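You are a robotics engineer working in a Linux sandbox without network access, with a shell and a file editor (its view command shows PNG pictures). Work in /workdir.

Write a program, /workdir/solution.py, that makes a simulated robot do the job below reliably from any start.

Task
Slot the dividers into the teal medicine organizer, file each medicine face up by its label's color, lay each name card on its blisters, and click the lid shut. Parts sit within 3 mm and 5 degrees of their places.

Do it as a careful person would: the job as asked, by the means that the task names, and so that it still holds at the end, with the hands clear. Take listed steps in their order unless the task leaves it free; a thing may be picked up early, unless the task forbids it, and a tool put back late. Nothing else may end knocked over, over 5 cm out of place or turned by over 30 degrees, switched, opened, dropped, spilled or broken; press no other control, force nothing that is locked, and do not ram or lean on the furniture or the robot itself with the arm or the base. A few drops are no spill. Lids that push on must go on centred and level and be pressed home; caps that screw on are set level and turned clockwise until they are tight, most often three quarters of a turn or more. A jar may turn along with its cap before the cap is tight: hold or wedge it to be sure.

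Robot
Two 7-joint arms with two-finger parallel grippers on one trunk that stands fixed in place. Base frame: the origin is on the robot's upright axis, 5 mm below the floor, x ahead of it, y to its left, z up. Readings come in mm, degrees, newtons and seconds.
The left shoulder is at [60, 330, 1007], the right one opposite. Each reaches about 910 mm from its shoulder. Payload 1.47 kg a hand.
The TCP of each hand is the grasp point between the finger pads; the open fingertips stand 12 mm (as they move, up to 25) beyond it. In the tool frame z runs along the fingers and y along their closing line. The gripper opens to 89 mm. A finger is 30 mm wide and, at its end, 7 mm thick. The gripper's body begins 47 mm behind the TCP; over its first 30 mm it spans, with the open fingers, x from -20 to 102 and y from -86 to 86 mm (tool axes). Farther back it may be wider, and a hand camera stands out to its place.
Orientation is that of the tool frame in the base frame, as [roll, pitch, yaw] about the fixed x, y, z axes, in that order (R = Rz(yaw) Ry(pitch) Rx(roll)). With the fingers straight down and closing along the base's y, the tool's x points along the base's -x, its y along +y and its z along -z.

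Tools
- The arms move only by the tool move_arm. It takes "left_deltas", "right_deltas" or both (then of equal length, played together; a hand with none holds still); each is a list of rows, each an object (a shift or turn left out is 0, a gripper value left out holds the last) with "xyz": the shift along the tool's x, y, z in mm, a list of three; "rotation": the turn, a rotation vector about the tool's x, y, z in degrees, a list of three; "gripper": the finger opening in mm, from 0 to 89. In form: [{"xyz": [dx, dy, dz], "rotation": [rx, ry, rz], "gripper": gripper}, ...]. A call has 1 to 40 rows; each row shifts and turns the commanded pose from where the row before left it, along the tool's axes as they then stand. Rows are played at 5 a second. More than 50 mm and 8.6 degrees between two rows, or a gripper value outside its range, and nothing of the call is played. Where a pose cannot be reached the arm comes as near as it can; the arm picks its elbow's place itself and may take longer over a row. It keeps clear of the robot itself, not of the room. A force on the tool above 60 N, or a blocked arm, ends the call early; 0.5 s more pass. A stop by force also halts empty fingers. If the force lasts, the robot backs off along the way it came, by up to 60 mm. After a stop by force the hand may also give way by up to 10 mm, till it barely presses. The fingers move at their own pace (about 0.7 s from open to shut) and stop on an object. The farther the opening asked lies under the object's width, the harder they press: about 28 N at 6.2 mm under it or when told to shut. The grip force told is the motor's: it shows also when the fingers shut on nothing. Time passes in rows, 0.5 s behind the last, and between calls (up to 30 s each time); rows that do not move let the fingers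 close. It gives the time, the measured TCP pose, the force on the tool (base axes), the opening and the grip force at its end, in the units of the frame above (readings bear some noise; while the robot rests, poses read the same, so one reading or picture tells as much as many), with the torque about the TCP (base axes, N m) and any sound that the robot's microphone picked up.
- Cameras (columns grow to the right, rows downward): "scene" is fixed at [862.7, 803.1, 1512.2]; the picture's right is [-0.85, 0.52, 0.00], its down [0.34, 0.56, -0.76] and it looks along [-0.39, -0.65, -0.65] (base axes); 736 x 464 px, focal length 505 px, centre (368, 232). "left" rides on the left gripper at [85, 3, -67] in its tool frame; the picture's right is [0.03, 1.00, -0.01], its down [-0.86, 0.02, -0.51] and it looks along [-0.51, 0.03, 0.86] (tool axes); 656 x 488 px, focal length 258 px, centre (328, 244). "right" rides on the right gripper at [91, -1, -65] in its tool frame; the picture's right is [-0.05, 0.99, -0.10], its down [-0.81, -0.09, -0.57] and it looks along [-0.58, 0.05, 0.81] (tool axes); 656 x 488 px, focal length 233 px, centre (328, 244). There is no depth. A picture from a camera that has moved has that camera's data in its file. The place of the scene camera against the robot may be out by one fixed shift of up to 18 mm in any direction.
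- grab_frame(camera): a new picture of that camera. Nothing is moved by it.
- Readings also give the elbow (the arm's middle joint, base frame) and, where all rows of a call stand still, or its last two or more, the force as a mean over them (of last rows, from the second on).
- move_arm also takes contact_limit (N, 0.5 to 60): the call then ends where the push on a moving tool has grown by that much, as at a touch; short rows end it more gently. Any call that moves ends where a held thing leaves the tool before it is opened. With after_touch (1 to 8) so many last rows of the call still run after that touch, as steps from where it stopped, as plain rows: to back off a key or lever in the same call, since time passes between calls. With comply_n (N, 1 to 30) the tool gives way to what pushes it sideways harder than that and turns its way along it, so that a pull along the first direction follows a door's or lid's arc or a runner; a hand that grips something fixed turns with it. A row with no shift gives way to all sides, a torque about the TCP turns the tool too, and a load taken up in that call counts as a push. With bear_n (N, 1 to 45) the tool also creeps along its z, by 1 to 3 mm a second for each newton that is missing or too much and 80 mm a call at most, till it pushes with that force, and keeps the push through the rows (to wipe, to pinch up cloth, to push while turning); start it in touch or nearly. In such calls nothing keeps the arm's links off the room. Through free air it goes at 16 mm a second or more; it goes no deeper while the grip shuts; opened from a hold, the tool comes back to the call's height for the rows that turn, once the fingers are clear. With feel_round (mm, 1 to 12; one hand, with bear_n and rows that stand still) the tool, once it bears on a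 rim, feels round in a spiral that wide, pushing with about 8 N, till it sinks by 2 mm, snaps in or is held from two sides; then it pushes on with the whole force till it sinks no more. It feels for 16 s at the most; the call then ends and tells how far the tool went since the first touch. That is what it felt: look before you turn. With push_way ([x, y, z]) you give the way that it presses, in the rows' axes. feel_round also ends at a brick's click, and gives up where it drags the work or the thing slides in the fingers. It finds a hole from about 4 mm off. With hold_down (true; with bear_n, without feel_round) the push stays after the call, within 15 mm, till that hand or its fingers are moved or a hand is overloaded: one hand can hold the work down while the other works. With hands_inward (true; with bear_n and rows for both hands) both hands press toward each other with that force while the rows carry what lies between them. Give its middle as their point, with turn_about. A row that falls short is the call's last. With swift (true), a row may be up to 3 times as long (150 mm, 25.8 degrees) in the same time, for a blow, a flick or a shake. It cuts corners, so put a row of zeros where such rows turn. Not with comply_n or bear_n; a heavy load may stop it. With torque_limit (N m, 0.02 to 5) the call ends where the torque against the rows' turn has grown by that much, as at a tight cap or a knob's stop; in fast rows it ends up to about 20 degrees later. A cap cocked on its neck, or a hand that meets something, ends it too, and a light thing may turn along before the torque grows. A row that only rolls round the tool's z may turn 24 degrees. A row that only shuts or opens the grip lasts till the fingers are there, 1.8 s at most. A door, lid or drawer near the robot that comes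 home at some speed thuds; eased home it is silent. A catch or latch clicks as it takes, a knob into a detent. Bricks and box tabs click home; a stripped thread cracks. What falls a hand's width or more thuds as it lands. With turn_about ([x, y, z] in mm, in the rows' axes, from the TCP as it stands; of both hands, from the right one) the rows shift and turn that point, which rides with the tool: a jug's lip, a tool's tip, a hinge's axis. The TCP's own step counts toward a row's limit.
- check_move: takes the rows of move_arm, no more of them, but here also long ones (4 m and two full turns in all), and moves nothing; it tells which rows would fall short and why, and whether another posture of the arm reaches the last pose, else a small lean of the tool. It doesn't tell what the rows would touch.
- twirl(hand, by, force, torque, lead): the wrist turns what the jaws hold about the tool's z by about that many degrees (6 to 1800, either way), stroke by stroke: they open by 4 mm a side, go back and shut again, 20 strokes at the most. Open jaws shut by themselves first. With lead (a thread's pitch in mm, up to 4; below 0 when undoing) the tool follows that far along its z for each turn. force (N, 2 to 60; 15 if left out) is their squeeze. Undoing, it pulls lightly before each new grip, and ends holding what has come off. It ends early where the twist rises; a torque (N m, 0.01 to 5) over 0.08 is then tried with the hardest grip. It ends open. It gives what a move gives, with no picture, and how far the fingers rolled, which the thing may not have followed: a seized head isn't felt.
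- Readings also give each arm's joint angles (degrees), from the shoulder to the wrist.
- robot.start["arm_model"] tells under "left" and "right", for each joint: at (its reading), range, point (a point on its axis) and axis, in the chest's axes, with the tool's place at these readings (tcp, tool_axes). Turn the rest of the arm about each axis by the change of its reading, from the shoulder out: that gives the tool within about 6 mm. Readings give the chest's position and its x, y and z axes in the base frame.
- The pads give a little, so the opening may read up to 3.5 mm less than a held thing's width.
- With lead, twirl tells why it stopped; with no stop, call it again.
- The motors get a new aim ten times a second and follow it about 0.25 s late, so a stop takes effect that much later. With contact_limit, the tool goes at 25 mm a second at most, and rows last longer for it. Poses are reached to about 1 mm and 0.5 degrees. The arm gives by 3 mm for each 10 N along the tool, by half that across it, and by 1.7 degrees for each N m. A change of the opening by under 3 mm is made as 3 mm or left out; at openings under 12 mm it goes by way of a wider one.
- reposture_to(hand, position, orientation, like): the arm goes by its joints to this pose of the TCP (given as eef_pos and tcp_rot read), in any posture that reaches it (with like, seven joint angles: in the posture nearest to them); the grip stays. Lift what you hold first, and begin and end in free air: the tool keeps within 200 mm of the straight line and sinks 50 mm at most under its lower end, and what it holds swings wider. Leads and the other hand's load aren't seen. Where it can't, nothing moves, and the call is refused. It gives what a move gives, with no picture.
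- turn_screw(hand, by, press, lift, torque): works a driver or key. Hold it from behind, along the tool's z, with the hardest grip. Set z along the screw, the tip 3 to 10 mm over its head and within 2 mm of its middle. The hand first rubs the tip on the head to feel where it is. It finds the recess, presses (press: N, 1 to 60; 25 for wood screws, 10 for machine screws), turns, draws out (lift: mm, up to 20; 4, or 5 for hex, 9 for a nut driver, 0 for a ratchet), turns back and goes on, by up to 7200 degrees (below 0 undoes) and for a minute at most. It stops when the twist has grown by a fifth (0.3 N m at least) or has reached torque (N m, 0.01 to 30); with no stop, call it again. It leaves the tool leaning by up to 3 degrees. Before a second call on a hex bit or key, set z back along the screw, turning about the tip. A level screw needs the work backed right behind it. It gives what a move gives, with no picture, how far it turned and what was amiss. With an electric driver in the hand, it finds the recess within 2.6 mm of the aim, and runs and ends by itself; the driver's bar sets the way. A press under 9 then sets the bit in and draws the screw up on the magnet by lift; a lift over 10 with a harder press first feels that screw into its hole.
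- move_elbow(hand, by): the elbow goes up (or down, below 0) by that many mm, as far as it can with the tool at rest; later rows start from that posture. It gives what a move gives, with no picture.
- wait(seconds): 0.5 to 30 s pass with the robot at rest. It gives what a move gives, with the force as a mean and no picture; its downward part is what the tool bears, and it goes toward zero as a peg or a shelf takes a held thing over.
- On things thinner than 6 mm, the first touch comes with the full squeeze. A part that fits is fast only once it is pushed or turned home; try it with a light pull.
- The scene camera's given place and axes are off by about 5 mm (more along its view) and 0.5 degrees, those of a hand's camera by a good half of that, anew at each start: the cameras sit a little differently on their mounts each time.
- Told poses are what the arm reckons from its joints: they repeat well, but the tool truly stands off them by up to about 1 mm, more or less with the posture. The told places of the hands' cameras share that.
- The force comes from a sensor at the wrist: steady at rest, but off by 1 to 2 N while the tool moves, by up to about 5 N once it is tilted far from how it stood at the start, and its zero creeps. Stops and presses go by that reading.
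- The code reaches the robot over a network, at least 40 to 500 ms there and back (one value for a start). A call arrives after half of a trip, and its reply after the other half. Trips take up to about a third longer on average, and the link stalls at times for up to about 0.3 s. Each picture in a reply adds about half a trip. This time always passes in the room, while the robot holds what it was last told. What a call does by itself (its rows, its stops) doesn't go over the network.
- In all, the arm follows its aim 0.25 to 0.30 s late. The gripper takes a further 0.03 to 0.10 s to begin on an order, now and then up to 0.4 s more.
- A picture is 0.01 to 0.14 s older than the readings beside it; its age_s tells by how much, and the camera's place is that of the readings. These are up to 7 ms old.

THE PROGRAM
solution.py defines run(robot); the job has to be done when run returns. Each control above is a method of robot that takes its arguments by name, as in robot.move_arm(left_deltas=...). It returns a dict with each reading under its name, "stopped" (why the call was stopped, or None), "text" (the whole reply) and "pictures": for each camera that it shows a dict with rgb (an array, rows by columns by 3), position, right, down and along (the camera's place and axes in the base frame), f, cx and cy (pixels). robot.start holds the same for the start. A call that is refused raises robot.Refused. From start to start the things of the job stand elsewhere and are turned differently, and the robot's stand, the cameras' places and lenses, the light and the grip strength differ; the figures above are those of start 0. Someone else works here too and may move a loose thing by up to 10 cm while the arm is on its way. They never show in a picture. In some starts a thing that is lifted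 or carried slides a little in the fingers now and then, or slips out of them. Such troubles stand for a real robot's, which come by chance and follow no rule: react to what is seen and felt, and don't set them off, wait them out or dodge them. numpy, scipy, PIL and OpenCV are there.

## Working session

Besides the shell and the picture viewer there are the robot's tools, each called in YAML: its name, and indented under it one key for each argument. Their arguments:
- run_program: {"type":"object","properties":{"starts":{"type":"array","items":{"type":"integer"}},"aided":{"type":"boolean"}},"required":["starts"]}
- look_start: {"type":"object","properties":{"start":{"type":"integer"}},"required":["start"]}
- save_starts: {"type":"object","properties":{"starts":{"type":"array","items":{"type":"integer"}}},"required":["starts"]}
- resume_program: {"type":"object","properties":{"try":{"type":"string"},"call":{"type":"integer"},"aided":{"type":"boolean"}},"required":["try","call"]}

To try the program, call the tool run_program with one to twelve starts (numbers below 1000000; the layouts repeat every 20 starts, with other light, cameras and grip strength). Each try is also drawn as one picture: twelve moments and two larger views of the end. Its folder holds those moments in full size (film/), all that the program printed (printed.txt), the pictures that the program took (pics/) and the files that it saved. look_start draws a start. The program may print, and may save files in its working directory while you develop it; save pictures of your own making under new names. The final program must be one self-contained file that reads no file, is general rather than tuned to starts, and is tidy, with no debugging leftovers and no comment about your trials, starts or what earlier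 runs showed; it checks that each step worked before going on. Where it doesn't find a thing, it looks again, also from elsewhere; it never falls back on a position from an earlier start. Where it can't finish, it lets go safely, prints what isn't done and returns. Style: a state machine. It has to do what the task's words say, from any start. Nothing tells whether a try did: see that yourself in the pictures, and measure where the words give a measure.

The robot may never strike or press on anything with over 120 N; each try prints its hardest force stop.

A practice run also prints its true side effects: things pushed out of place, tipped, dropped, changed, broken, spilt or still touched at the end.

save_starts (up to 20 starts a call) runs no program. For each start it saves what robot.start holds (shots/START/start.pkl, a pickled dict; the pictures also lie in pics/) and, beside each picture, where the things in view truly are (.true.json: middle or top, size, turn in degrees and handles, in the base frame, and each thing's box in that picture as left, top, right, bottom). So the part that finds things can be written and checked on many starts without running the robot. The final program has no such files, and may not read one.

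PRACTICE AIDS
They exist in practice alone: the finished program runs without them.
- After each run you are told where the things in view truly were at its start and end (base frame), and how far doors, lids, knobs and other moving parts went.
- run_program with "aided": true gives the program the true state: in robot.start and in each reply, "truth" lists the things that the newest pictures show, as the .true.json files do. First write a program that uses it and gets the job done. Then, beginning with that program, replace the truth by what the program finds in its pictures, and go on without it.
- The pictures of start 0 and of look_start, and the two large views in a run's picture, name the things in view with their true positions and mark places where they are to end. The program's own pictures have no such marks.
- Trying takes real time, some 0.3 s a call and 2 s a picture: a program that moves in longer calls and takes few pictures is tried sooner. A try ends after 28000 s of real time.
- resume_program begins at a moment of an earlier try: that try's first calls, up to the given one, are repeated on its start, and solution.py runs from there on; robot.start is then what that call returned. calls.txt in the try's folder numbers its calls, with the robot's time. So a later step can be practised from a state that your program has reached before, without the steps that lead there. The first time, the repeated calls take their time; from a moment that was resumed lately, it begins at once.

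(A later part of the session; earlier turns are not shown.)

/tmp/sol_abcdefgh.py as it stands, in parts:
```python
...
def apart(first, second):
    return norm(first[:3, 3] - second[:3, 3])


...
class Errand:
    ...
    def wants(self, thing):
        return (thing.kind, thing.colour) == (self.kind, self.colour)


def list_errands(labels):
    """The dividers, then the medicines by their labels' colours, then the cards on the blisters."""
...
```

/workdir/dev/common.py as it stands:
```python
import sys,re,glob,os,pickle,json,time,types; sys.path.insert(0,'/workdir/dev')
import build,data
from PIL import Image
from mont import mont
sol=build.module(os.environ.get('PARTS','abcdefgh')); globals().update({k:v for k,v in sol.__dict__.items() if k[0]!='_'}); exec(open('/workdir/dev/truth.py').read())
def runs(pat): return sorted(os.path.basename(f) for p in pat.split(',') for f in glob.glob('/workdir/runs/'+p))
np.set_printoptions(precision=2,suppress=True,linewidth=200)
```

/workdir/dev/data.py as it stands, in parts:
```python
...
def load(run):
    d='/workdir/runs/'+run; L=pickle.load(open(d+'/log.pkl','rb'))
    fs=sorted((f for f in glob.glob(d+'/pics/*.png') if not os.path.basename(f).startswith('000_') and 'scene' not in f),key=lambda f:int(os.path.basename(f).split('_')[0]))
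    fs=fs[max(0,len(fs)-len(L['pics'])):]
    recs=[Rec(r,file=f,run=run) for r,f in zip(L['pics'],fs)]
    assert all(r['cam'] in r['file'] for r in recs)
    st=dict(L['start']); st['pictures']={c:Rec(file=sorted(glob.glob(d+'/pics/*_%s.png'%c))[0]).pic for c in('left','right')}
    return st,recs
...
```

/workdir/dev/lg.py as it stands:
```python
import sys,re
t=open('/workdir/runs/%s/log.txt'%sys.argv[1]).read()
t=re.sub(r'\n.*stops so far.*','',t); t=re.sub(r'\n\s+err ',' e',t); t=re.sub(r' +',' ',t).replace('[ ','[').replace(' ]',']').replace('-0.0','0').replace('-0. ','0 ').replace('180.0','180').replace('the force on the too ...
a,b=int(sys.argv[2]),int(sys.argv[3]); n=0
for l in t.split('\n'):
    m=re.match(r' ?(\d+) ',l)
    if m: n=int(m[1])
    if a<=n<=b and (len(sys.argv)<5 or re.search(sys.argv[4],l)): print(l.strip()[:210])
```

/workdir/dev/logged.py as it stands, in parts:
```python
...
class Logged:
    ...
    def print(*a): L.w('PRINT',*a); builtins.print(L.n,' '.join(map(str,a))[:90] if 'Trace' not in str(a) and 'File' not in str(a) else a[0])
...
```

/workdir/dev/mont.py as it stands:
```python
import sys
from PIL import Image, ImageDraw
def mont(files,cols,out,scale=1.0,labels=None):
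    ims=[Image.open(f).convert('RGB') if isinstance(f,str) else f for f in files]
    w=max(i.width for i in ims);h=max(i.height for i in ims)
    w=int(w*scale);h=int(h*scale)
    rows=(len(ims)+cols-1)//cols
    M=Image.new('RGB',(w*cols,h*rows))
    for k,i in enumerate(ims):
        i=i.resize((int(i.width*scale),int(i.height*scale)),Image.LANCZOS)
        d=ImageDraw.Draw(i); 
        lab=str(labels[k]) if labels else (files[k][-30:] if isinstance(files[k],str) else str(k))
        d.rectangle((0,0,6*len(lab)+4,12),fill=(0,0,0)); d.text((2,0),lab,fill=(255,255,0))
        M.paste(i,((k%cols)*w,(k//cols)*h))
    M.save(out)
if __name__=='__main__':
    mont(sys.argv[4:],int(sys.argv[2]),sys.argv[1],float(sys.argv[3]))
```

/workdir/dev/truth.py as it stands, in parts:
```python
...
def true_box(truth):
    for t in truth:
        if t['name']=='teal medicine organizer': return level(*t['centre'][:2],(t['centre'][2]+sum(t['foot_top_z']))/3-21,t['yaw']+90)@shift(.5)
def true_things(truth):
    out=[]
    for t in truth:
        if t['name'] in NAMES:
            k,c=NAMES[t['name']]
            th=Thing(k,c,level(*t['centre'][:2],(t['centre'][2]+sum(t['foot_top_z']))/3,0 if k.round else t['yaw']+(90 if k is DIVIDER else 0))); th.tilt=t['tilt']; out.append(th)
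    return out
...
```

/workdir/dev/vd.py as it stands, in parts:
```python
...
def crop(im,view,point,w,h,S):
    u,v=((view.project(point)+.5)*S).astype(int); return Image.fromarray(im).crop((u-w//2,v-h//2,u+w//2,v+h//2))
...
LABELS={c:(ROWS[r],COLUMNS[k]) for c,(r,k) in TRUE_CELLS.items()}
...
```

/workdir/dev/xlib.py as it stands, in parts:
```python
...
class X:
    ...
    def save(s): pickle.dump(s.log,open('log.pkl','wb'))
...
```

```bash
cd /workdir && cat > dev/hist.py <<'E'
# offsets (u,v) of each filed thing: at its check, before the lid, at the last picture
from vd import *
for run in runs(sys.argv[1]):
    recs=pickle.load(open('/workdir/runs/%s/log.pkl'%run,'rb'))['pics']; E=list_errands(LABELS); H=collections.defaultdict(list)
    for r in recs:
        B=true_box(r['truth'] or [])
        if B is None: continue
        for t in true_things(r['truth']):
            for e in E[4:]:
                if e.wants(t) and apart(B@e.seat,t.pose)<9: H[t.colour[:2]+t.kind.name[0]].append((r['n'],r['state'],(inv(B)@t.pose-e.seat)[:2,3]))
    print(run,'last truth',max(r['n'] for r in recs if r['truth']),recs[-1]['n'])
    for k,h in H.items():
        o=[h[0]]
        for x in h[1:]:
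            if norm(x[2]-o[-1][2])>.8: o.append(x)
        print('  ',k,' '.join('%d%s(%.1f %.1f)'%(n,s[:2],*d) for n,s,d in o))
E
cd dev; python3 hist.py 024_start312; python3 lg.py 024_start312 360 368 | cut -c1-100; python3 -c "
from PIL import Image
im=Image.open('/workdir/runs/024_start312/film.png'); print(im.size); w,h=im.size; im.crop((0,int(h*.58),w,h)).save('/workdir/tmp/m.png')"
```

```text
024_start312 last truth 372 372
   put 207pl(-1.1 -1.0) 210ch(-1.0 -0.1) 311ch(0.0 0.5) 328ch(-1.0 -0.1) 372la(-0.1 -0.5)
   yep 223pl(0.5 -0.5) 226ch(-0.5 -0.4) 311ch(1.8 0.2) 328ch(-0.5 -0.4) 345ch(-0.4 0.6) 356la(0.8 0.3)
   grb 240pl(0.9 -0.1) 243ch(0.8 -1.1) 328ch(-0.0 0.1) 372la(1.0 -0.7)
   blb 257pl(0.1 -2.8) 356la(-1.1 -2.4) 372la(-0.2 -3.5)
   pib 274pl(0.7 1.7) 311ch(2.1 2.1) 328ch(-0.3 1.9) 356la(1.1 2.2) 372la(1.0 1.3)
   rec 291pl(0.6 -0.0)
   bln 308pl(1.6 1.1) 311ch(0.3 0.5) 328ch(0.6 1.2) 356la(-0.7 0.6)
   pin 325pl(3.0 1.0) 328ch(0.7 1.7) 372la(2.0 1.1)
   grn 342pl(0.9 -0.1) 356la(-0.0 -0.6)
360 688.5 l n3 487.2 84.2 890.7 | 179.9 -0.3 -82.2 | F -0.4 0.2 0.7 | g o 0.0 23.2 el 1287 j 12 10 1
361 690.0 l n4 487.2 84.0 888.4 | 179.8 -0.2 -82.2 | F -0.3 0.1 0.7 | g o 0.0 22.5 el 1287 j 12 10 1
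362 691.4 l n4 487.3 84.0 887.2 | 179.8 -0.2 -82.2 | F -1.0 0.6 3.1 | g o 0.0 22.6 el 1287 j 12 10 1
363 692.9 l n4 487.5 83.9 886.5 | 179.8 -0.2 -82.2 | F -2.1 1.4 6.2 | g o 0.0 22.3 el 1286 j 12 10 1
364 694.3 l n4 487.3 83.9 885.2 | 180 -0.2 -82.2 | F -1.6 1.0 7.8 | g o 0.0 22.1 el 1286 j 12 10 18 
365 695.8 l n4 487.4 83.9 880.5 | 179.8 -0.2 -82.2 | F -1.5 1.1 4.6 | g o 0.0 22.0 el 1285 j 12 11 1
TEXT heard: click
366 697.4 l n5 486.4 84.3 881.7 | 179.8 -0.2 -82.2 | F -0.3 0.1 0.4 | g o 0.0 23.2 el 1286 j 12 10 1
367 698.5 l n2 488.8 84.5 898.9 | -179.8 0.1 -82.7 | F -0.6 0.2 0.4 | g o 0.0 22.6 el 1288 j 12 9 18
368 699.5 l n2 501.5 86.5 903.1 | 179.8 -0.2 -82.2 | F -0.4 0.2 0.6 | g o 0.0 22.6 el 1285 j 12 11 1
(1280, 1000)
```

```bash
cd /workdir && ls && wc -l dev/src/* && ls runs 2>/dev/null | tail -20
```

```text
dev
pics
runs
shots
solution.py
start0
tmp
  111 dev/src/a_geometry.py
  178 dev/src/b_parts.py
  143 dev/src/c_arm.py
  308 dev/src/d_planner.py
  297 dev/src/e_views.py
  212 dev/src/f_finding.py
  119 dev/src/g_fallen.py
  536 dev/src/h_job.py
 1904 total
016_start308
016_start309
016_start310
017_start305
018_start306
018_start307
018_start308
018_start309
018_start310
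019_start307
020_start309
021_start309
022_start309
023_start309
024_start308
024_start309
024_start311
024_start312
024_start313
024_start314
```

```bash
cd /workdir && cat dev/src/a_*.py dev/src/b_*.py dev/src/c_*.py
```

```text
"""Fill the teal medicine organizer: dividers, medicines, name cards, then the lid.

Lengths are in mm, angles in degrees, forces in N; a pose is a 4 x 4 matrix.
The organizer's own frame lies on the counter under its middle, with x toward
the hinge and y along the rows of compartments.
"""
import collections
import contextlib
import copy
import enum
import functools
import itertools
from dataclasses import dataclass, field, replace

import cv2
import numpy as np
from numpy.linalg import inv, norm
from scipy.ndimage import binary_closing, binary_fill_holes, binary_opening
from scipy.optimize import least_squares, linear_sum_assignment
from scipy.signal import fftconvolve
from scipy.spatial.transform import Rotation


# --------------------------------------------------------------------------
# Geometry
# --------------------------------------------------------------------------

def shift(x=0.0, y=0.0, z=0.0):
    pose = np.eye(4)
    pose[:3, 3] = x, y, z
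    return pose


def turn(axis, degrees):
    i, j = {"x": (1, 2), "y": (2, 0), "z": (0, 1)}[axis]
    cos, sin = np.cos(np.radians(degrees)), np.sin(np.radians(degrees))
    pose = np.eye(4)
    pose[i, i], pose[i, j], pose[j, i], pose[j, j] = cos, -sin, sin, cos
    return pose


def spin(vector):
    """The turn that a rotation vector in degrees stands for."""
    pose = np.eye(4)
    pose[:3, :3] = cv2.Rodrigues(np.radians(np.asarray(vector, float)))[0]
    return pose


def spin_of(pose):
    return Rotation.from_matrix(pose[:3, :3]).as_rotvec(degrees=True)


def level(x, y, z, yaw):
    return shift(x, y, z) @ turn("z", yaw)


def heading(pose):
    return np.degrees(np.arctan2(pose[1, 0], pose[0, 0]))


def tilt(pose):
    return np.degrees(np.arccos(np.clip(pose[2, 2], -1, 1)))


def moved(pose, points):
    return np.asarray(points, float) @ pose[:3, :3].T + pose[:3, 3]


def apart(first, second):
    return norm(first[:3, 3] - second[:3, 3])


def askew(first, second):
    return norm(spin_of(inv(first) @ second))


def wrap(angle, period=360.0):
    return (angle + period / 2) % period - period / 2


def unit(vectors):
    return vectors / (norm(vectors, axis=-1, keepdims=True) + 1e-9)


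def block(xs, ys, zs):
    """A cuboid, as the matrix that maps the cube from -1 to 1 onto it."""
    spans = np.array([xs, ys, zs], float)
    return shift(*spans.mean(axis=1)) @ np.diag([*np.ptp(spans, axis=1) / 2, 1])


def swollen(blocks, margin):
    blocks = np.array(blocks)
    blocks[..., :3, :3] *= 1 + margin / norm(blocks[..., :3, :3], axis=-2, keepdims=True)
    return blocks


def clearance(movers, obstacles, enough=25.0):
    """The least gap between two sets of cuboids, by their separating axes."""
    movers = movers.reshape(-1, 4, 4)
    offsets = obstacles[None, :, :3, 3] - movers[:, None, :3, 3]
    radii = [norm(blocks[:, :3, :3], axis=(1, 2)) for blocks in (movers, obstacles)]
    i, j = np.nonzero(norm(offsets, axis=-1) - radii[0][:, None] - radii[1] < enough)
    ours, theirs = movers[i, :3, :3].swapaxes(1, 2), obstacles[j, :3, :3].swapaxes(1, 2)
    edges = np.concatenate([ours, theirs], axis=1)
    crosses = np.cross(ours[:, :, None], theirs[:, None]).reshape(-1, 9, 3)
    axes = unit(np.concatenate([edges, crosses], axis=1))
    gaps = (np.abs(axes @ offsets[i, j][:, :, None])[..., 0]
            - np.abs(axes @ edges.swapaxes(1, 2)).sum(axis=-1))
    return gaps.max(axis=1).min(initial=enough)


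# --------------------------------------------------------------------------
# The things of the job, and the gripper
# --------------------------------------------------------------------------

@dataclass(frozen=True)
class Kind:
    """A sort of thing. Its frame is at its middle; it is gripped across its y."""
    name: str
    size: tuple
    bites: tuple = ()   # how far the fingertips may go below its top, best first
    gentle: float = 0   # the grip force that is enough for it, if it is delicate
    round: bool = False
    rests: tuple = (0,)  # how high above the counter it may be found lying

    @property
    def block(self):
        return np.diag([*np.divide(self.size, 2), 1])

    @property
    def broadside(self):
        """A frame in it whose z is its least extent, and its size in that frame."""
        frame = turn("x", 90 * (self.size[1] < self.size[2]))
        return frame, np.abs(self.size @ frame[:3, :3]).round(3)

    @property
    def spins(self):
        """Turns about its upright axis that leave its shape as it is."""
        return range(0, 360, 15 if self.round else 180)


DIVIDER = Kind("divider", (69, 2, 36), (20, 14), rests=(5, 0))
CARTON = Kind("carton", (54, 32, 24), (16, 9), gentle=1.5)
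TUB = Kind("tub", (38, 38, 32), (18, 10), round=True)
POT = Kind("pot", (35, 35, 24.4), (16, 9), round=True)
BUNDLE = Kind("blister bundle", (48, 32, 21.2), (15, 10), gentle=1.5)
CARD = Kind("name card", (50, 38, 1.5), (8, 5), gentle=1.2, rests=(14, 0))
HOLDER = Kind("divider holder", (128, 60, 15))

MEDICINES = {"red": CARTON, "purple": TUB, "yellow": POT,
             "blue": BUNDLE, "green": BUNDLE, "pink": BUNDLE}

HALF_DEPTH, HALF_WIDTH, RIM, WALL, FLOOR = 75.0, 115.0, 42.0, 2.0, 4.0
ROWS, COLUMNS, SLOTS = (-36.8, 36.8), (-75.5, 0.0, 75.5), (-37.75, 37.75)
HINGE = shift(76.5, 0, 43)
LID_LENGTH, LID_TOP = 156.0, 45.0

ORGANIZER = np.array(
    [block((x - WALL / 2, x + WALL / 2), (-HALF_WIDTH, HALF_WIDTH), (0, RIM))
     for x in (WALL / 2 - HALF_DEPTH, 0, HALF_DEPTH - WALL / 2)]
    + [block((-HALF_DEPTH, HALF_DEPTH), (s * HALF_WIDTH, s * (HALF_WIDTH - WALL)), (0, RIM))
       for s in (-1, 1)])
RIBS = np.array([block(xs, (y - 4.2, y + 4.2), (0, RIM))       # in pairs, they form the slots
                 for xs in ((-73, -69), (-5.2, 5.2), (69, 73)) for y in SLOTS])
DOWN = turn("y", 180)


def lid_frame(angle):
    """In the organizer's frame: x from the hinge to the lid's edge, z to its inside."""
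    return HINGE @ turn("y", angle - 180)


def fingertip(opening):
    """How far the fingertips stand beyond the tool's point."""
    return np.interp(opening, (0, 10, 20, 35, 50, 70, 89), (25, 25.5, 25.5, 24.9, 23.3, 19, 12.6))


PADS = [0, 4]   # among the gripper's blocks


@functools.cache
def gripper_blocks(opening):
    """Of each finger the pad, back, link and knuckle; then the body, the wrist and the camera."""
    gap, tip = opening / 2, fingertip(opening)
    knuckle = np.array([0, np.interp(opening, (0, 40, 89), (51, 69, 86)),
                        np.interp(opening, (0, 40, 89), (-36, -45, -70))])
    link = knuckle - (0, gap + 14, tip - 38)
    finger = np.array([
        block((-15, 15), (gap, gap + 7), (tip - 37, tip)),
        block((-9, 9), (gap + 7, gap + 15), (tip - 45, tip - 8)),
        shift(*knuckle) @ turn("x", np.degrees(np.arctan2(link[2], link[1])))
        @ block((-8, 8), (-norm(link), 0), (-14, 0)),
        block((-8, 8), (40, knuckle[1]), (knuckle[2] - 30, knuckle[2]))])
    body = [block((-22, 30), (-52, 52), (-80, -45)),
            block((-38, 38), (-52, 52), (-150, -80)),
            block((-42, 42), (-42, 42), (-290, -150)),
            block((-56, -32), (-16, 16), (-115, -77)),
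            block((74, 114), (-16, 16), (-95, -60)),
            block((37, 90), (-13, 13), (-125, -85))]
    return np.concatenate([finger, turn("z", 180) @ finger, body])


@dataclass(eq=False)
class Thing:
    kind: Kind
    colour: str
    pose: np.ndarray

    @property
    def fallen(self):
        return tilt(self.pose) > 15


@dataclass(eq=False)
class Errand:
    """One thing to be brought to its seat, a pose in the organizer's frame."""
    kind: Kind
    colour: str
    seat: np.ndarray
    stage: int
    tries: int = 0
    placings: int = 0
    set_down: bool = False
    done: bool = False

    def __str__(self):
        return f"{self.colour} {self.kind.name}"

    def wants(self, thing):
        return (thing.kind, thing.colour) == (self.kind, self.colour)


def list_errands(labels):
    """The dividers, then the medicines by their labels' colours, then the cards on the blisters."""
    errands = [Errand(DIVIDER, "white", shift(x, y, FLOOR + DIVIDER.size[2] / 2), 0)
               for x in ROWS[::-1] for y in SLOTS[::-1]]
    for colour, kind in MEDICINES.items():
        floor = level(*labels[colour], FLOOR, -90)
        errands.append(Errand(kind, colour, floor @ shift(z=kind.size[2] / 2), 1))
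        if kind is BUNDLE:
            errands.append(Errand(CARD, colour, floor @ shift(z=kind.size[2] + CARD.size[2] / 2), 2))
    return sorted(errands, key=lambda errand: errand.stage)


@dataclass
class Scene:
    """What is known of the counter: the organizer, its lid, the loose things, the errands."""
    box: np.ndarray = None
    lid: float = 120.0
    labels: dict = field(default_factory=dict)
    things: list = field(default_factory=list)
    errands: list = field(default_factory=list)
    shunned: list = field(default_factory=list)     # poses of the tool at which a grip failed

    @property
    def counter(self):
        return self.box[2, 3]

    def loose(self, kind):
        return [thing for thing in self.things if thing.kind is kind]

    def contains(self, pose):
        x, y, _ = np.abs(moved(inv(self.box), pose[:3, 3]))
        return x < HALF_DEPTH and y < HALF_WIDTH

    def astray(self, thing):
        """Whether a thing has fallen, or is a divider that stands on its edge outside the holder."""
        return thing.fallen or (thing.kind is DIVIDER and thing.pose[2, 3] < self.counter + 20.5)

    def offset(self, pose, errand):
        """How far a pose is off an errand's seat, and by what angle."""
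        error = inv(self.box @ errand.seat) @ pose
        yaw = 0 if errand.kind.round else wrap(heading(error), 180 if errand.kind is DIVIDER else 90)
        return max(norm(error[:2, 3]), abs(error[2, 3])), max(tilt(error), abs(yaw))

    def contents(self):
        """The organizer's walls and what has been put between them, in its frame."""
        filed = [e.seat @ e.kind.block for e in self.errands if e.done]
        return np.array([*ORGANIZER, *filed])

    def obstacles(self, but=None, lid=True):
        fixed = [*self.contents(), *RIBS, block((-900, 900), (-900, 900), (-50, -2))]
        if lid:
            fixed.append(lid_frame(self.lid)
                         @ block((0, LID_LENGTH + 8), (-HALF_WIDTH - 3, HALF_WIDTH + 3), (-4, 4)))
        loose = [t.pose @ t.kind.block for t in self.things if t is not but]
        return np.array([*(self.box @ np.array(fixed)), *loose])


# --------------------------------------------------------------------------
# The arms
# --------------------------------------------------------------------------

SLIPPED = "left the tool"   # in the reason for a stop


class Setback(Exception):
    """A step did not work; the job goes on from what is then seen."""


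class Arm:
    """One arm with its gripper. Every move starts from the measured pose."""

    UPPER, FORE, HAND, OFFSET = 297.7, 351.2, 247.0, 76.0
    REACH = 644.0       # of the wrist from the shoulder
    DEAD_ZONE = 12.0    # of the last joint, to either side of the camera facing the shoulder

    def __init__(self, robot, name):
        self.robot, self.name = robot, name
        self.side = 1 if name == "left" else -1
        self.shoulder = np.add(robot.start["chest position"],
                               robot.start["arm_model"][name]["point"][0])
        self.clicks = 0
        self.read(robot.start)

    def read(self, reply):
        self.pose = shift(*reply[self.name + "_eef_pos"])
        self.pose[:3, :3] = Rotation.from_euler(
            "xyz", reply[self.name + "_tcp_rot"], degrees=True).as_matrix()
        self.opening = reply[self.name + "_opening"]
        self.squeeze = reply[self.name + "_gripper_force"]
        self.joints = reply[self.name + "_joint angles"]
        self.support = reply[self.name + "_force"][2]
        self.clicks += "click" in reply.get("text", "")

    def posture(self, pose):
        """With the elbow up: the wrist's distance, and the last joint's turn from 0 to 360."""
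        along = pose[:3, 2]
        flange = pose[:3, 3] - self.HAND * along - self.shoulder
        forearm = unit(flange * (1, 1, 0))
        for _ in range(3):
            outward = unit(forearm - (forearm @ along) * along)
            wrist = flange - self.OFFSET * outward
            reach = norm(wrist)
            bend = (reach ** 2 + self.FORE ** 2 - self.UPPER ** 2) / (2 * reach * self.FORE)
            slope = np.arcsin(wrist[2] / reach) - np.arccos(min(bend, 1)) - np.radians(12.75)
            forearm = np.cos(slope) * unit(wrist * (1, 1, 0)) + (0, 0, np.sin(slope))
        x, y, _ = -outward @ pose[:3, :3]
        return reach, self.side * np.degrees(np.arctan2(y, x)) % 360

    def strain(self, pose):
        """A cost that grows toward the arm's limits and is infinite beyond them."""
        reach, twist = self.posture(pose)
        margin = min(twist, 360 - twist)
        if not 165 < reach < self.REACH or margin < self.DEAD_ZONE:
            return np.inf
        return (max(0, reach - 615) / 8) ** 2 + (max(0, 215 - reach) / 15) ** 2 \
            + (max(0, 30 - margin) / 5) ** 2

    def azimuth(self, point):
        return np.degrees(np.arctan2(point[1] - self.shoulder[1], point[0] - self.shoulder[0]))

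    def pose_at(self, stance):
        """A stance is the tool's point, its twist against the shoulder and its lean."""
        yaw = self.azimuth(stance) + self.side * stance[3]
        return shift(*stance[:3]) @ spin((*stance[4:], 0)) @ turn("z", yaw) @ DOWN

    def stance_of(self, pose, twist=None):
        axis = np.cross((0, 0, -1), pose[:3, 2])
        lean = unit(axis) * np.degrees(np.arctan2(norm(axis), -pose[2, 2]))
        twist = self.posture(pose)[1] if twist is None else twist
        yaw = heading(spin(-lean) @ pose @ DOWN)
        twist += wrap(self.side * (yaw - self.azimuth(pose[:3, 3])) - twist)
        return np.array([*pose[:3, 3], twist, *lean[:2]])

    @property
    def stance(self):
        return self.stance_of(self.pose, self.joints[6] + 180)

    @property
    def winding(self):
        """How far the joints have strayed from the plain posture with the elbow up."""
        swing = self.joints[0] + self.side * self.azimuth(self.pose[:3, 3])
        return max(abs(swing), abs(self.joints[2]), abs(self.joints[4]))

    def play(self, rows, **options):
        """Plays rows; tells why they were stopped, if they were."""
        for first in range(0, len(rows), 40):
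            reply = self.robot.move_arm(**{self.name + "_deltas": rows[first:first + 40]}, **options)
            self.read(reply)
            if reply["stopped"]:
                break
        return reply["stopped"]

    def follow(self, path, opening=None, step=48.0, rest=0, **options):
        rows, here = [], self.pose
        for pose in path:
            way, rotation = pose[:3, 3] - here[:3, 3], spin_of(inv(here) @ pose)
            count = int(max(norm(way) / step, norm(rotation) / 8.4)) + 1
            for i in range(count):
                axes = (here @ spin(rotation * i / count))[:3, :3]
                rows.append({"xyz": (way @ axes / count).tolist(),
                             "rotation": (rotation / count).tolist()})
            here = pose
        if opening is not None:
            rows[0]["gripper"] = float(opening)
        return self.play(rows + [{"xyz": [0, 0, 0]}] * rest, **options)

    def feel(self, path, limit, step=5.0, opening=None):
        """Follows a path slowly, till the tool is stopped near its end or twice at one place."""
        for attempt in range(5):
            before = self.pose
            stopped = self.follow(path, opening, step, contact_limit=limit)
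            rest = apart(self.pose, path[-1])
            if (not stopped or SLIPPED in stopped or rest < 4
                    or (attempt and apart(before, self.pose) < 2.5)):
                break
            path = [pose for pose in path if apart(pose, path[-1]) < rest]
            step = min(step, 2.5)
        return stopped

    def unwind(self, pose):
        """Goes to a pose by the joints, if it can, into the plain posture with the elbow up."""
        angles = Rotation.from_matrix(pose[:3, :3]).as_euler("xyz", degrees=True)
        like = -self.side * self.azimuth(pose[:3, 3]), -35, 0, 125, 0, 90, self.posture(pose)[1] - 180
        with contextlib.suppress(self.robot.Refused):
            self.read(self.robot.reposture_to(hand=self.name, position=pose[:3, 3].tolist(),
                                              orientation=angles.tolist(), like=list(map(float, like))))

    def push(self, distance):
        """Creeps along the tool's axis, whatever it meets."""
        count = int(abs(distance)) + 1
        return self.play([{"xyz": [0, 0, float(distance / count)]}] * count + [{"xyz": [0, 0, 0]}])

    def grip(self, *openings):
        self.play([{"gripper": float(opening)} for opening in openings] + [{"xyz": [0, 0, 0]}])

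    def pinches(self, width):
        """Whether the fingers press on something of that width."""
        return self.squeeze >= 1 and abs(self.opening - width) < min(3, 0.6 * width)
```

```bash
cd /workdir && cat dev/src/d_*.py
```

```text
# --------------------------------------------------------------------------
# Planning
# --------------------------------------------------------------------------

STANDOFF = 62.0     # how far before a thing or a seat the hand stops to look
GIVE = 2.0          # by which the loose organizer yields to the sloping backs of the fingers

# With their costs: squarely like the label, tipped a little away from the lid, or crosswise.
SEATINGS = (0, np.eye(4)), (8, shift(z=1) @ turn("x", 4)), (45, turn("z", 90))


@dataclass(eq=False)
class Grip:
    """How one hand holds a thing."""
    cost: float
    arm: Arm
    hold: np.ndarray    # the tool's pose in the thing's frame
    width: float        # of the thing between the fingers
    opening: float      # of the fingers on their way to it
    flat: bool = False  # by the edges of something that lies flat


@dataclass
class Plan:
    """How a thing gets to its seat: in one hand, or changing hands at meeting poses."""
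    cost: float
    grips: tuple
    seat: np.ndarray
    meetings: tuple = ()


def cheapest(options):
    """The cheapest of some grips or plans; None if none is possible."""
    return min((option for option in options if option and option.cost < np.inf),
               key=lambda option: option.cost, default=None)


def backed_off(tool, distance=STANDOFF):
    return tool @ shift(z=-distance)


def raised(tool, distance=STANDOFF):
    return shift(z=distance) @ tool


def release_opening(width):
    return max(14.0, width + 3.0)


def holds(kind, offsets=(0, -9, 9)):
    """Ways to hold a kind, leaning about the closing line, with their costs; cheapest first."""
    options = []
    for (rank, bite), lean, offset in itertools.product(
            enumerate(kind.bites), range(-40, 41, 5), (0,) if kind.round else offsets):
        pivot = min(bite - 1, 10)
        corner = 0 if bite > 1 else 15 * np.sign(lean)
        hold = (shift(offset, 0, kind.size[2] / 2 - bite + pivot) @ turn("y", lean) @ DOWN
                @ shift(corner, 0, pivot - fingertip(kind.size[1])))
        options.append((5 * rank + abs(lean) / 5 + (lean / 15) ** 2 + (abs(offset) + abs(corner)) / 2,
                        hold))
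    return sorted(options, key=lambda option: option[0])


def aspects(kind):
    """A kind as other kinds, in other frames: one for each side and way to grip it from there."""
    for order, side in itertools.product(itertools.permutations(range(3)), (1, -1)):
        frame = np.eye(4)[:, [*order, 3]]
        frame[:3, 2] *= side
        frame[:3, 0] = np.cross(frame[:3, 1], frame[:3, 2])
        length, width, height = np.take(kind.size, order)
        if width < 75:
            yield replace(kind, size=(length, width, height), round=False,
                          bites=(15, 9) if height > 5 else (1,)), frame


def crowding(gap, ample):
    """The cost of passing something with so small a gap."""
    return np.inf if gap < 0.2 else 30 * max(0, 1 - gap / ample) ** 2


def exposure(tool, scene):
    """The cost of a low camera beyond the work, where things are not measured."""
    camera = moved(inv(scene.box) @ tool, (110, 0, -60))
    beyond = camera[0] - max(HALF_DEPTH, moved(inv(scene.box), tool[:3, 3])[0] + 20)
    return max(0, beyond) / 20 * np.clip((150 - camera[2]) / 60, 0, 2)


def rate_pick(arm, thing, hold, width, scene, obstacles, bound=np.inf):
    """The grip that takes a thing with a hold, unless it costs more than the bound."""
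    tool, best = thing.pose @ hold, None
    way = np.array([backed_off(tool, distance) for distance in np.linspace(0, STANDOFF, 4)])
    cost = (max(arm.strain(way[0]), arm.strain(way[-1])) + exposure(tool, scene)
            + sum(60 for other in scene.shunned if apart(tool, other) < 12 and askew(tool, other) < 18))
    inside = scene.contains(thing.pose)
    margins = {10: 0, 6: 1} if thing.fallen else {18: 0, 12: 1, 7: 2}
    for margin, extra in (margins | ({3.5: 15} if inside else {})).items():
        if cost + extra < bound and tilt(tool @ DOWN) < 52:
            hand = way[:, None] @ gripper_blocks(width + margin)
            gap = clearance(hand, obstacles)
            if inside and gap > -GIVE:
                gap = min(gap + GIVE, clearance(hand[:, PADS], obstacles) - 1)
            if cost + extra + crowding(gap, 7) < bound:
                bound = cost + extra + crowding(gap, 7)
                best = Grip(bound, arm, hold, width, width + margin)
    return best


def rate_places(arm, errand, hold, scene, obstacles):
    """The seat turned each way round in which a hold can set the thing down, with the cost."""
    gripper = gripper_blocks(release_opening(errand.kind.size[1]))
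    seatings = SEATINGS[:1] if errand.kind is DIVIDER or errand.kind.round else SEATINGS
    for (cost, seating), angle in itertools.product(seatings, errand.kind.spins):
        seat = errand.seat @ seating @ turn("z", angle)
        way = np.array([raised(scene.box @ seat @ hold, d) for d in np.linspace(0, STANDOFF, 4)])
        cost += max(arm.strain(way[0]), arm.strain(way[-1]))
        if cost < np.inf:
            cost += crowding(clearance(way[:, None] @ gripper, obstacles), 5)
        if cost < np.inf:
            yield cost, seat


def plan_transfer(arms, thing, errand, scene):
    """The best way for one hand to take a thing to its seat, or None."""
    kind, obstacles = thing.kind, scene.obstacles(but=thing)
    best = Plan(np.inf, (), errand.seat)
    for (cost, hold), arm in itertools.product(holds(kind), arms):
        cost += norm(thing.pose[:3, 3] - arm.shoulder) / 100
        places = list(rate_places(arm, errand, hold, scene, obstacles)) if cost < best.cost else []
        bound = max((best.cost - cost - place_cost for place_cost, _ in places), default=0)
        for angle in kind.spins if bound > 0 else ():
            grip = rate_pick(arm, thing, turn("z", angle) @ hold, kind.size[1], scene, obstacles, bound)
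            for place_cost, seat in places if grip else ():
                seat = seat @ turn("z", -angle)
                swing = abs(heading(inv(thing.pose) @ scene.box @ seat)) / (15 if kind is CARD else 120)
                best = cheapest([best, Plan(cost + grip.cost + place_cost + swing, (grip,), seat)]) or best
    return cheapest([best])


def find_meeting(giver, taker, scene, obstacles):
    """A pose of the thing in free air at which each hand leans to its own side, or None."""
    left, right = (-grip.hold[:3, 2] for grip in sorted((giver, taker), key=lambda g: -g.arm.side))
    across = unit(left - right)
    up = unit(left + right + 0.001 * np.cross(across, giver.hold[:3, 0]))
    axes = np.eye(4)
    axes[:3, :3] = np.cross(across, up), across, up
    best = 30, None
    for y, yaw, pitch in itertools.product((-170, 0, 170), (0, -25, 25), (0, -25, 25)):
        pose = level(*moved(scene.box, (-35, y, 150)), yaw) @ turn("y", pitch) @ axes
        cost = (abs(yaw) + abs(pitch)) / 10 + abs(pose[1, 3]) / 40
        for grip, distance in itertools.product((giver, taker), (0, STANDOFF)):
            tool = backed_off(pose @ grip.hold, distance)
            cost += grip.arm.strain(tool)
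            if cost < best[0]:
                cost += crowding(clearance(tool @ gripper_blocks(grip.opening), obstacles), 20)
        if cost < best[0]:
            best = cost, pose
    return best[1]


def first_grips(arms, thing, scene, obstacles):
    """Every way to take a thing as it lies, cheapest first."""
    grips = []
    for arm, (aspect, frame) in itertools.product(arms, aspects(thing.kind)):
        end = max(aspect.size[0] / 2 - 11, 9)
        options = holds(aspect, (0, -end, end)) if (thing.pose @ frame)[2, 2] > 0.35 else ()
        for (cost, hold), angle in itertools.product(options, (0, 180)):
            grip = rate_pick(arm, thing, frame @ turn("z", angle) @ hold, aspect.size[1], scene, obstacles)
            if grip:
                flat = aspect.size[2] < 5
                grips.append(replace(grip, cost=grip.cost + cost * (1 + 2 * flat) + 15 * flat, flat=flat))
    return sorted(grips, key=lambda grip: grip.cost)


def middle_grips(arm, kind):
    """Ways to hold a thing squarely from any side while the other hand changes its grip."""
    return [Grip(cost, arm, frame @ turn("z", angle) @ hold, aspect.size[1], aspect.size[1] + 16)
            for aspect, frame in aspects(kind) if aspect.size[2] > 5
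            for cost, hold in holds(aspect)[:1] for angle in (0, 180)]


def last_grips(arms, errand, scene, obstacles):
    """Ways to hold a thing for setting it down, each with its seat, cheapest first."""
    kind, options = errand.kind, []
    for arm, (cost, hold) in itertools.product(arms, holds(kind)):
        places = rate_places(arm, errand, hold, scene, obstacles)
        place_cost, seat = min(places, key=lambda place: place[0], default=(np.inf, None))
        for angle in range(0, 360, 90 if kind.round else 180) if place_cost < np.inf else ():
            grip = Grip(cost + place_cost, arm, turn("z", angle) @ hold, kind.size[1], kind.size[1] + 16)
            options.append((grip, seat @ turn("z", -angle)))
    return sorted(options, key=lambda option: option[0].cost)


def plan_handover(arms, thing, errand, scene):
    """A way to take a thing as it lies and pass it from hand to hand, once or twice; or None."""
    @functools.cache
    def meeting(*grips):
        hands = [np.concatenate([backed_off(grip.hold, distance) @ gripper_blocks(grip.opening)
                                 for distance in (0, 25)]) for grip in grips]
        return find_meeting(*grips, scene, obstacles) if clearance(*hands, enough=3) > 2 else None

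    obstacles = scene.obstacles(but=thing)
    firsts, lasts = first_grips(arms, thing, scene, obstacles), last_grips(arms, errand, scene, obstacles)
    middles = [grip for arm in arms for grip in middle_grips(arm, thing.kind)]
    chains = [((first, last), seat) for first in firsts[:120] for last, seat in lasts[:80]]
    chains += [((first, middle, last), seat)
               for first in firsts[:30] for middle in middles for last, seat in lasts[:20]]
    plans = [Plan(sum(30 + grip.cost for grip in grips) - 30, grips, seat) for grips, seat in chains
             if all(giver.arm is not taker.arm for giver, taker in itertools.pairwise(grips))]
    for plan in sorted(plans, key=lambda plan: plan.cost):
        if all(meeting(*pair) is not None for pair in itertools.pairwise(plan.grips)):
            return replace(plan, meetings=tuple(meeting(*pair) for pair in itertools.pairwise(plan.grips)))
    return None


def plan_errand(arms, thing, errand, scene):
    plan = plan_transfer(arms, thing, errand, scene)
    if plan and plan.cost < 80:
        return plan
    return cheapest([plan, plan_handover(arms, thing, errand, scene)])


def plan_drag(arms, thing, scene):
    """An arm and two poses for sliding a flat thing with the fingertips to where there is room."""
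    (frame, size), obstacles = thing.kind.broadside, scene.obstacles(but=thing)
    x, y, z = thing.pose[:3, 3]
    start, plate = level(x, y, scene.counter + 8, heading(thing.pose @ frame)), np.diag([*size / 2, 1])
    pinches = [turn("z", angle) @ backed_off(DOWN, fingertip(width + 7)) @ gripper_blocks(width + 7)[:8]
               for angle, width in ((90, size[0]), (0, size[1]))]
    ends = []
    for slide in itertools.product(range(-32, 33, 8), range(-32, 33, 8), (0,), (0, -25, 25)):
        way = np.array([start @ level(*np.multiply(slide, part)) for part in (0.5, 1)])
        if way[1, 0, 3] >= min(x, scene.box[0, 3] - 50) and clearance(way @ plate, obstacles) > -1:
            room = max(clearance(way[1] @ pinch, obstacles, enough=8) for pinch in pinches)
            ends.append((abs(norm(slide) - 15) / 5 - 3 * room, way[1]))
    best = np.inf, None, None
    for (cost, end), arm, yaw in itertools.product(sorted(ends, key=lambda end: end[0])[:12],
                                                   arms, range(0, 360, 30)):
        tools = np.array([level(*pose[:2, 3], max(z, scene.counter + 4) + fingertip(0), heading(pose) + yaw)
                          @ DOWN for pose in (start, end)])
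        cost += (max(map(arm.strain, [*tools, raised(tools[0])])) + apart(arm.pose, start) / 200
                 + crowding(clearance(tools[:, None] @ gripper_blocks(0), obstacles), 6))
        if cost < best[0]:
            best = cost, arm, tools
    if best[1] is None:
        raise Setback(f"the fallen {thing.kind.name} cannot be got at")
    return best[1:]


def plan_route(arm, target, movers, scene, obstacles):
    """Poses that take the hand to the target, round the lid and the last joint's dead zone."""
    ends = arm.stance, arm.stance_of(target)
    wanted = min(8, *(clearance(pose @ movers, obstacles) - 1 for pose in (arm.pose, target)))

    def detours(stance):
        outward = np.sign(moved(inv(scene.box), stance[:3])[1])
        for x, y, z in ((0, 0, 0), (0, 0, 30), (-60, 0, 0), (0, 60, 0), (-70, 60, 30),
                        (-130, 20, 0), (-30, 0, 120), (-200, 40, 20), (-60, 110, 60)):
            yield np.array([*scene.box[:3, :3] @ (x, outward * y, z), 0, 0, 0])

    best = -np.inf, None
    for leave, arrive in sorted(itertools.product(*map(detours, ends)),
                                key=lambda pair: norm(pair[0]) + norm(pair[1])):
        corners = ends[0], ends[0] + leave, ends[1] + arrive, ends[1]
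        path = []
        for a, b in zip(corners, corners[1:]):
            yaw = arm.azimuth(b) - arm.azimuth(a) + arm.side * (b[3] - a[3])
            count = int(np.ceil(max(norm(b[:3] - a[:3]) / 44, norm((yaw, *(b - a)[4:])) / 7.2)))
            path += [arm.pose_at(stance) for stance in np.linspace(a, b, count + 1)[1:]]
        path = path or [target]
        if all(160 < arm.posture(pose)[0] < arm.REACH + 2 for pose in path):
            gap = clearance(np.array(path)[:, None] @ movers, obstacles)
            if gap >= wanted:
                return path
            best = max(best, (gap, path), key=lambda option: option[0])
    if best[0] < 1:
        raise Setback(f"the {arm.name} hand finds no clear way")
    return best[1]


def plan_swing(arms, scene):
    """An arm and its poses for taking the lid's edge between the fingers and leading it down.

    The poses are: over the edge, astride it, with the lid nearly upright, the same with
    the fingers narrowed to a loose cage, and from there along the lid's arc.
    """
    def pose(angle, opening, across, side, lean, slack=3.0):
        edge = moved(lid_frame(angle), (LID_LENGTH, across, 0))
        return (scene.box @ shift(*edge) @ turn("y", -lean) @ turn("z", -90 * side) @ DOWN
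                @ shift(0, side * (slack - opening / 2), 17 - fingertip(opening)))

    best = np.inf, None, None
    upright = min(scene.lid, 104)
    for arm, across, side, lean in itertools.product(arms, (-85, -45, 45, 85), (-1, 1), range(0, 30, 5)):
        astride = pose(scene.lid, 80, across, side, lean, slack=13)
        poses = [backed_off(astride, 36), astride, pose(upright, 80, across, side, lean),
                 pose(upright, 24, across, side, lean)]
        poses += [pose(angle, 24, across, side, np.interp(angle, (15, 85), (35, lean)),
                       np.interp(angle, (60, 100), (18, 3)))
                  for angle in np.linspace(upright, 14, 16)[1:]]
        cost = max(map(arm.strain, poses)) + lean + abs(across) / 40 \
            + abs(arm.posture(astride)[1] - arm.stance[3]) / 90 + apart(arm.pose, astride) / 200
        if cost < best[0]:
            best = cost, arm, poses
    if best[1] is None:
        raise Setback("the lid's edge is out of reach")
    return best[1:]
```

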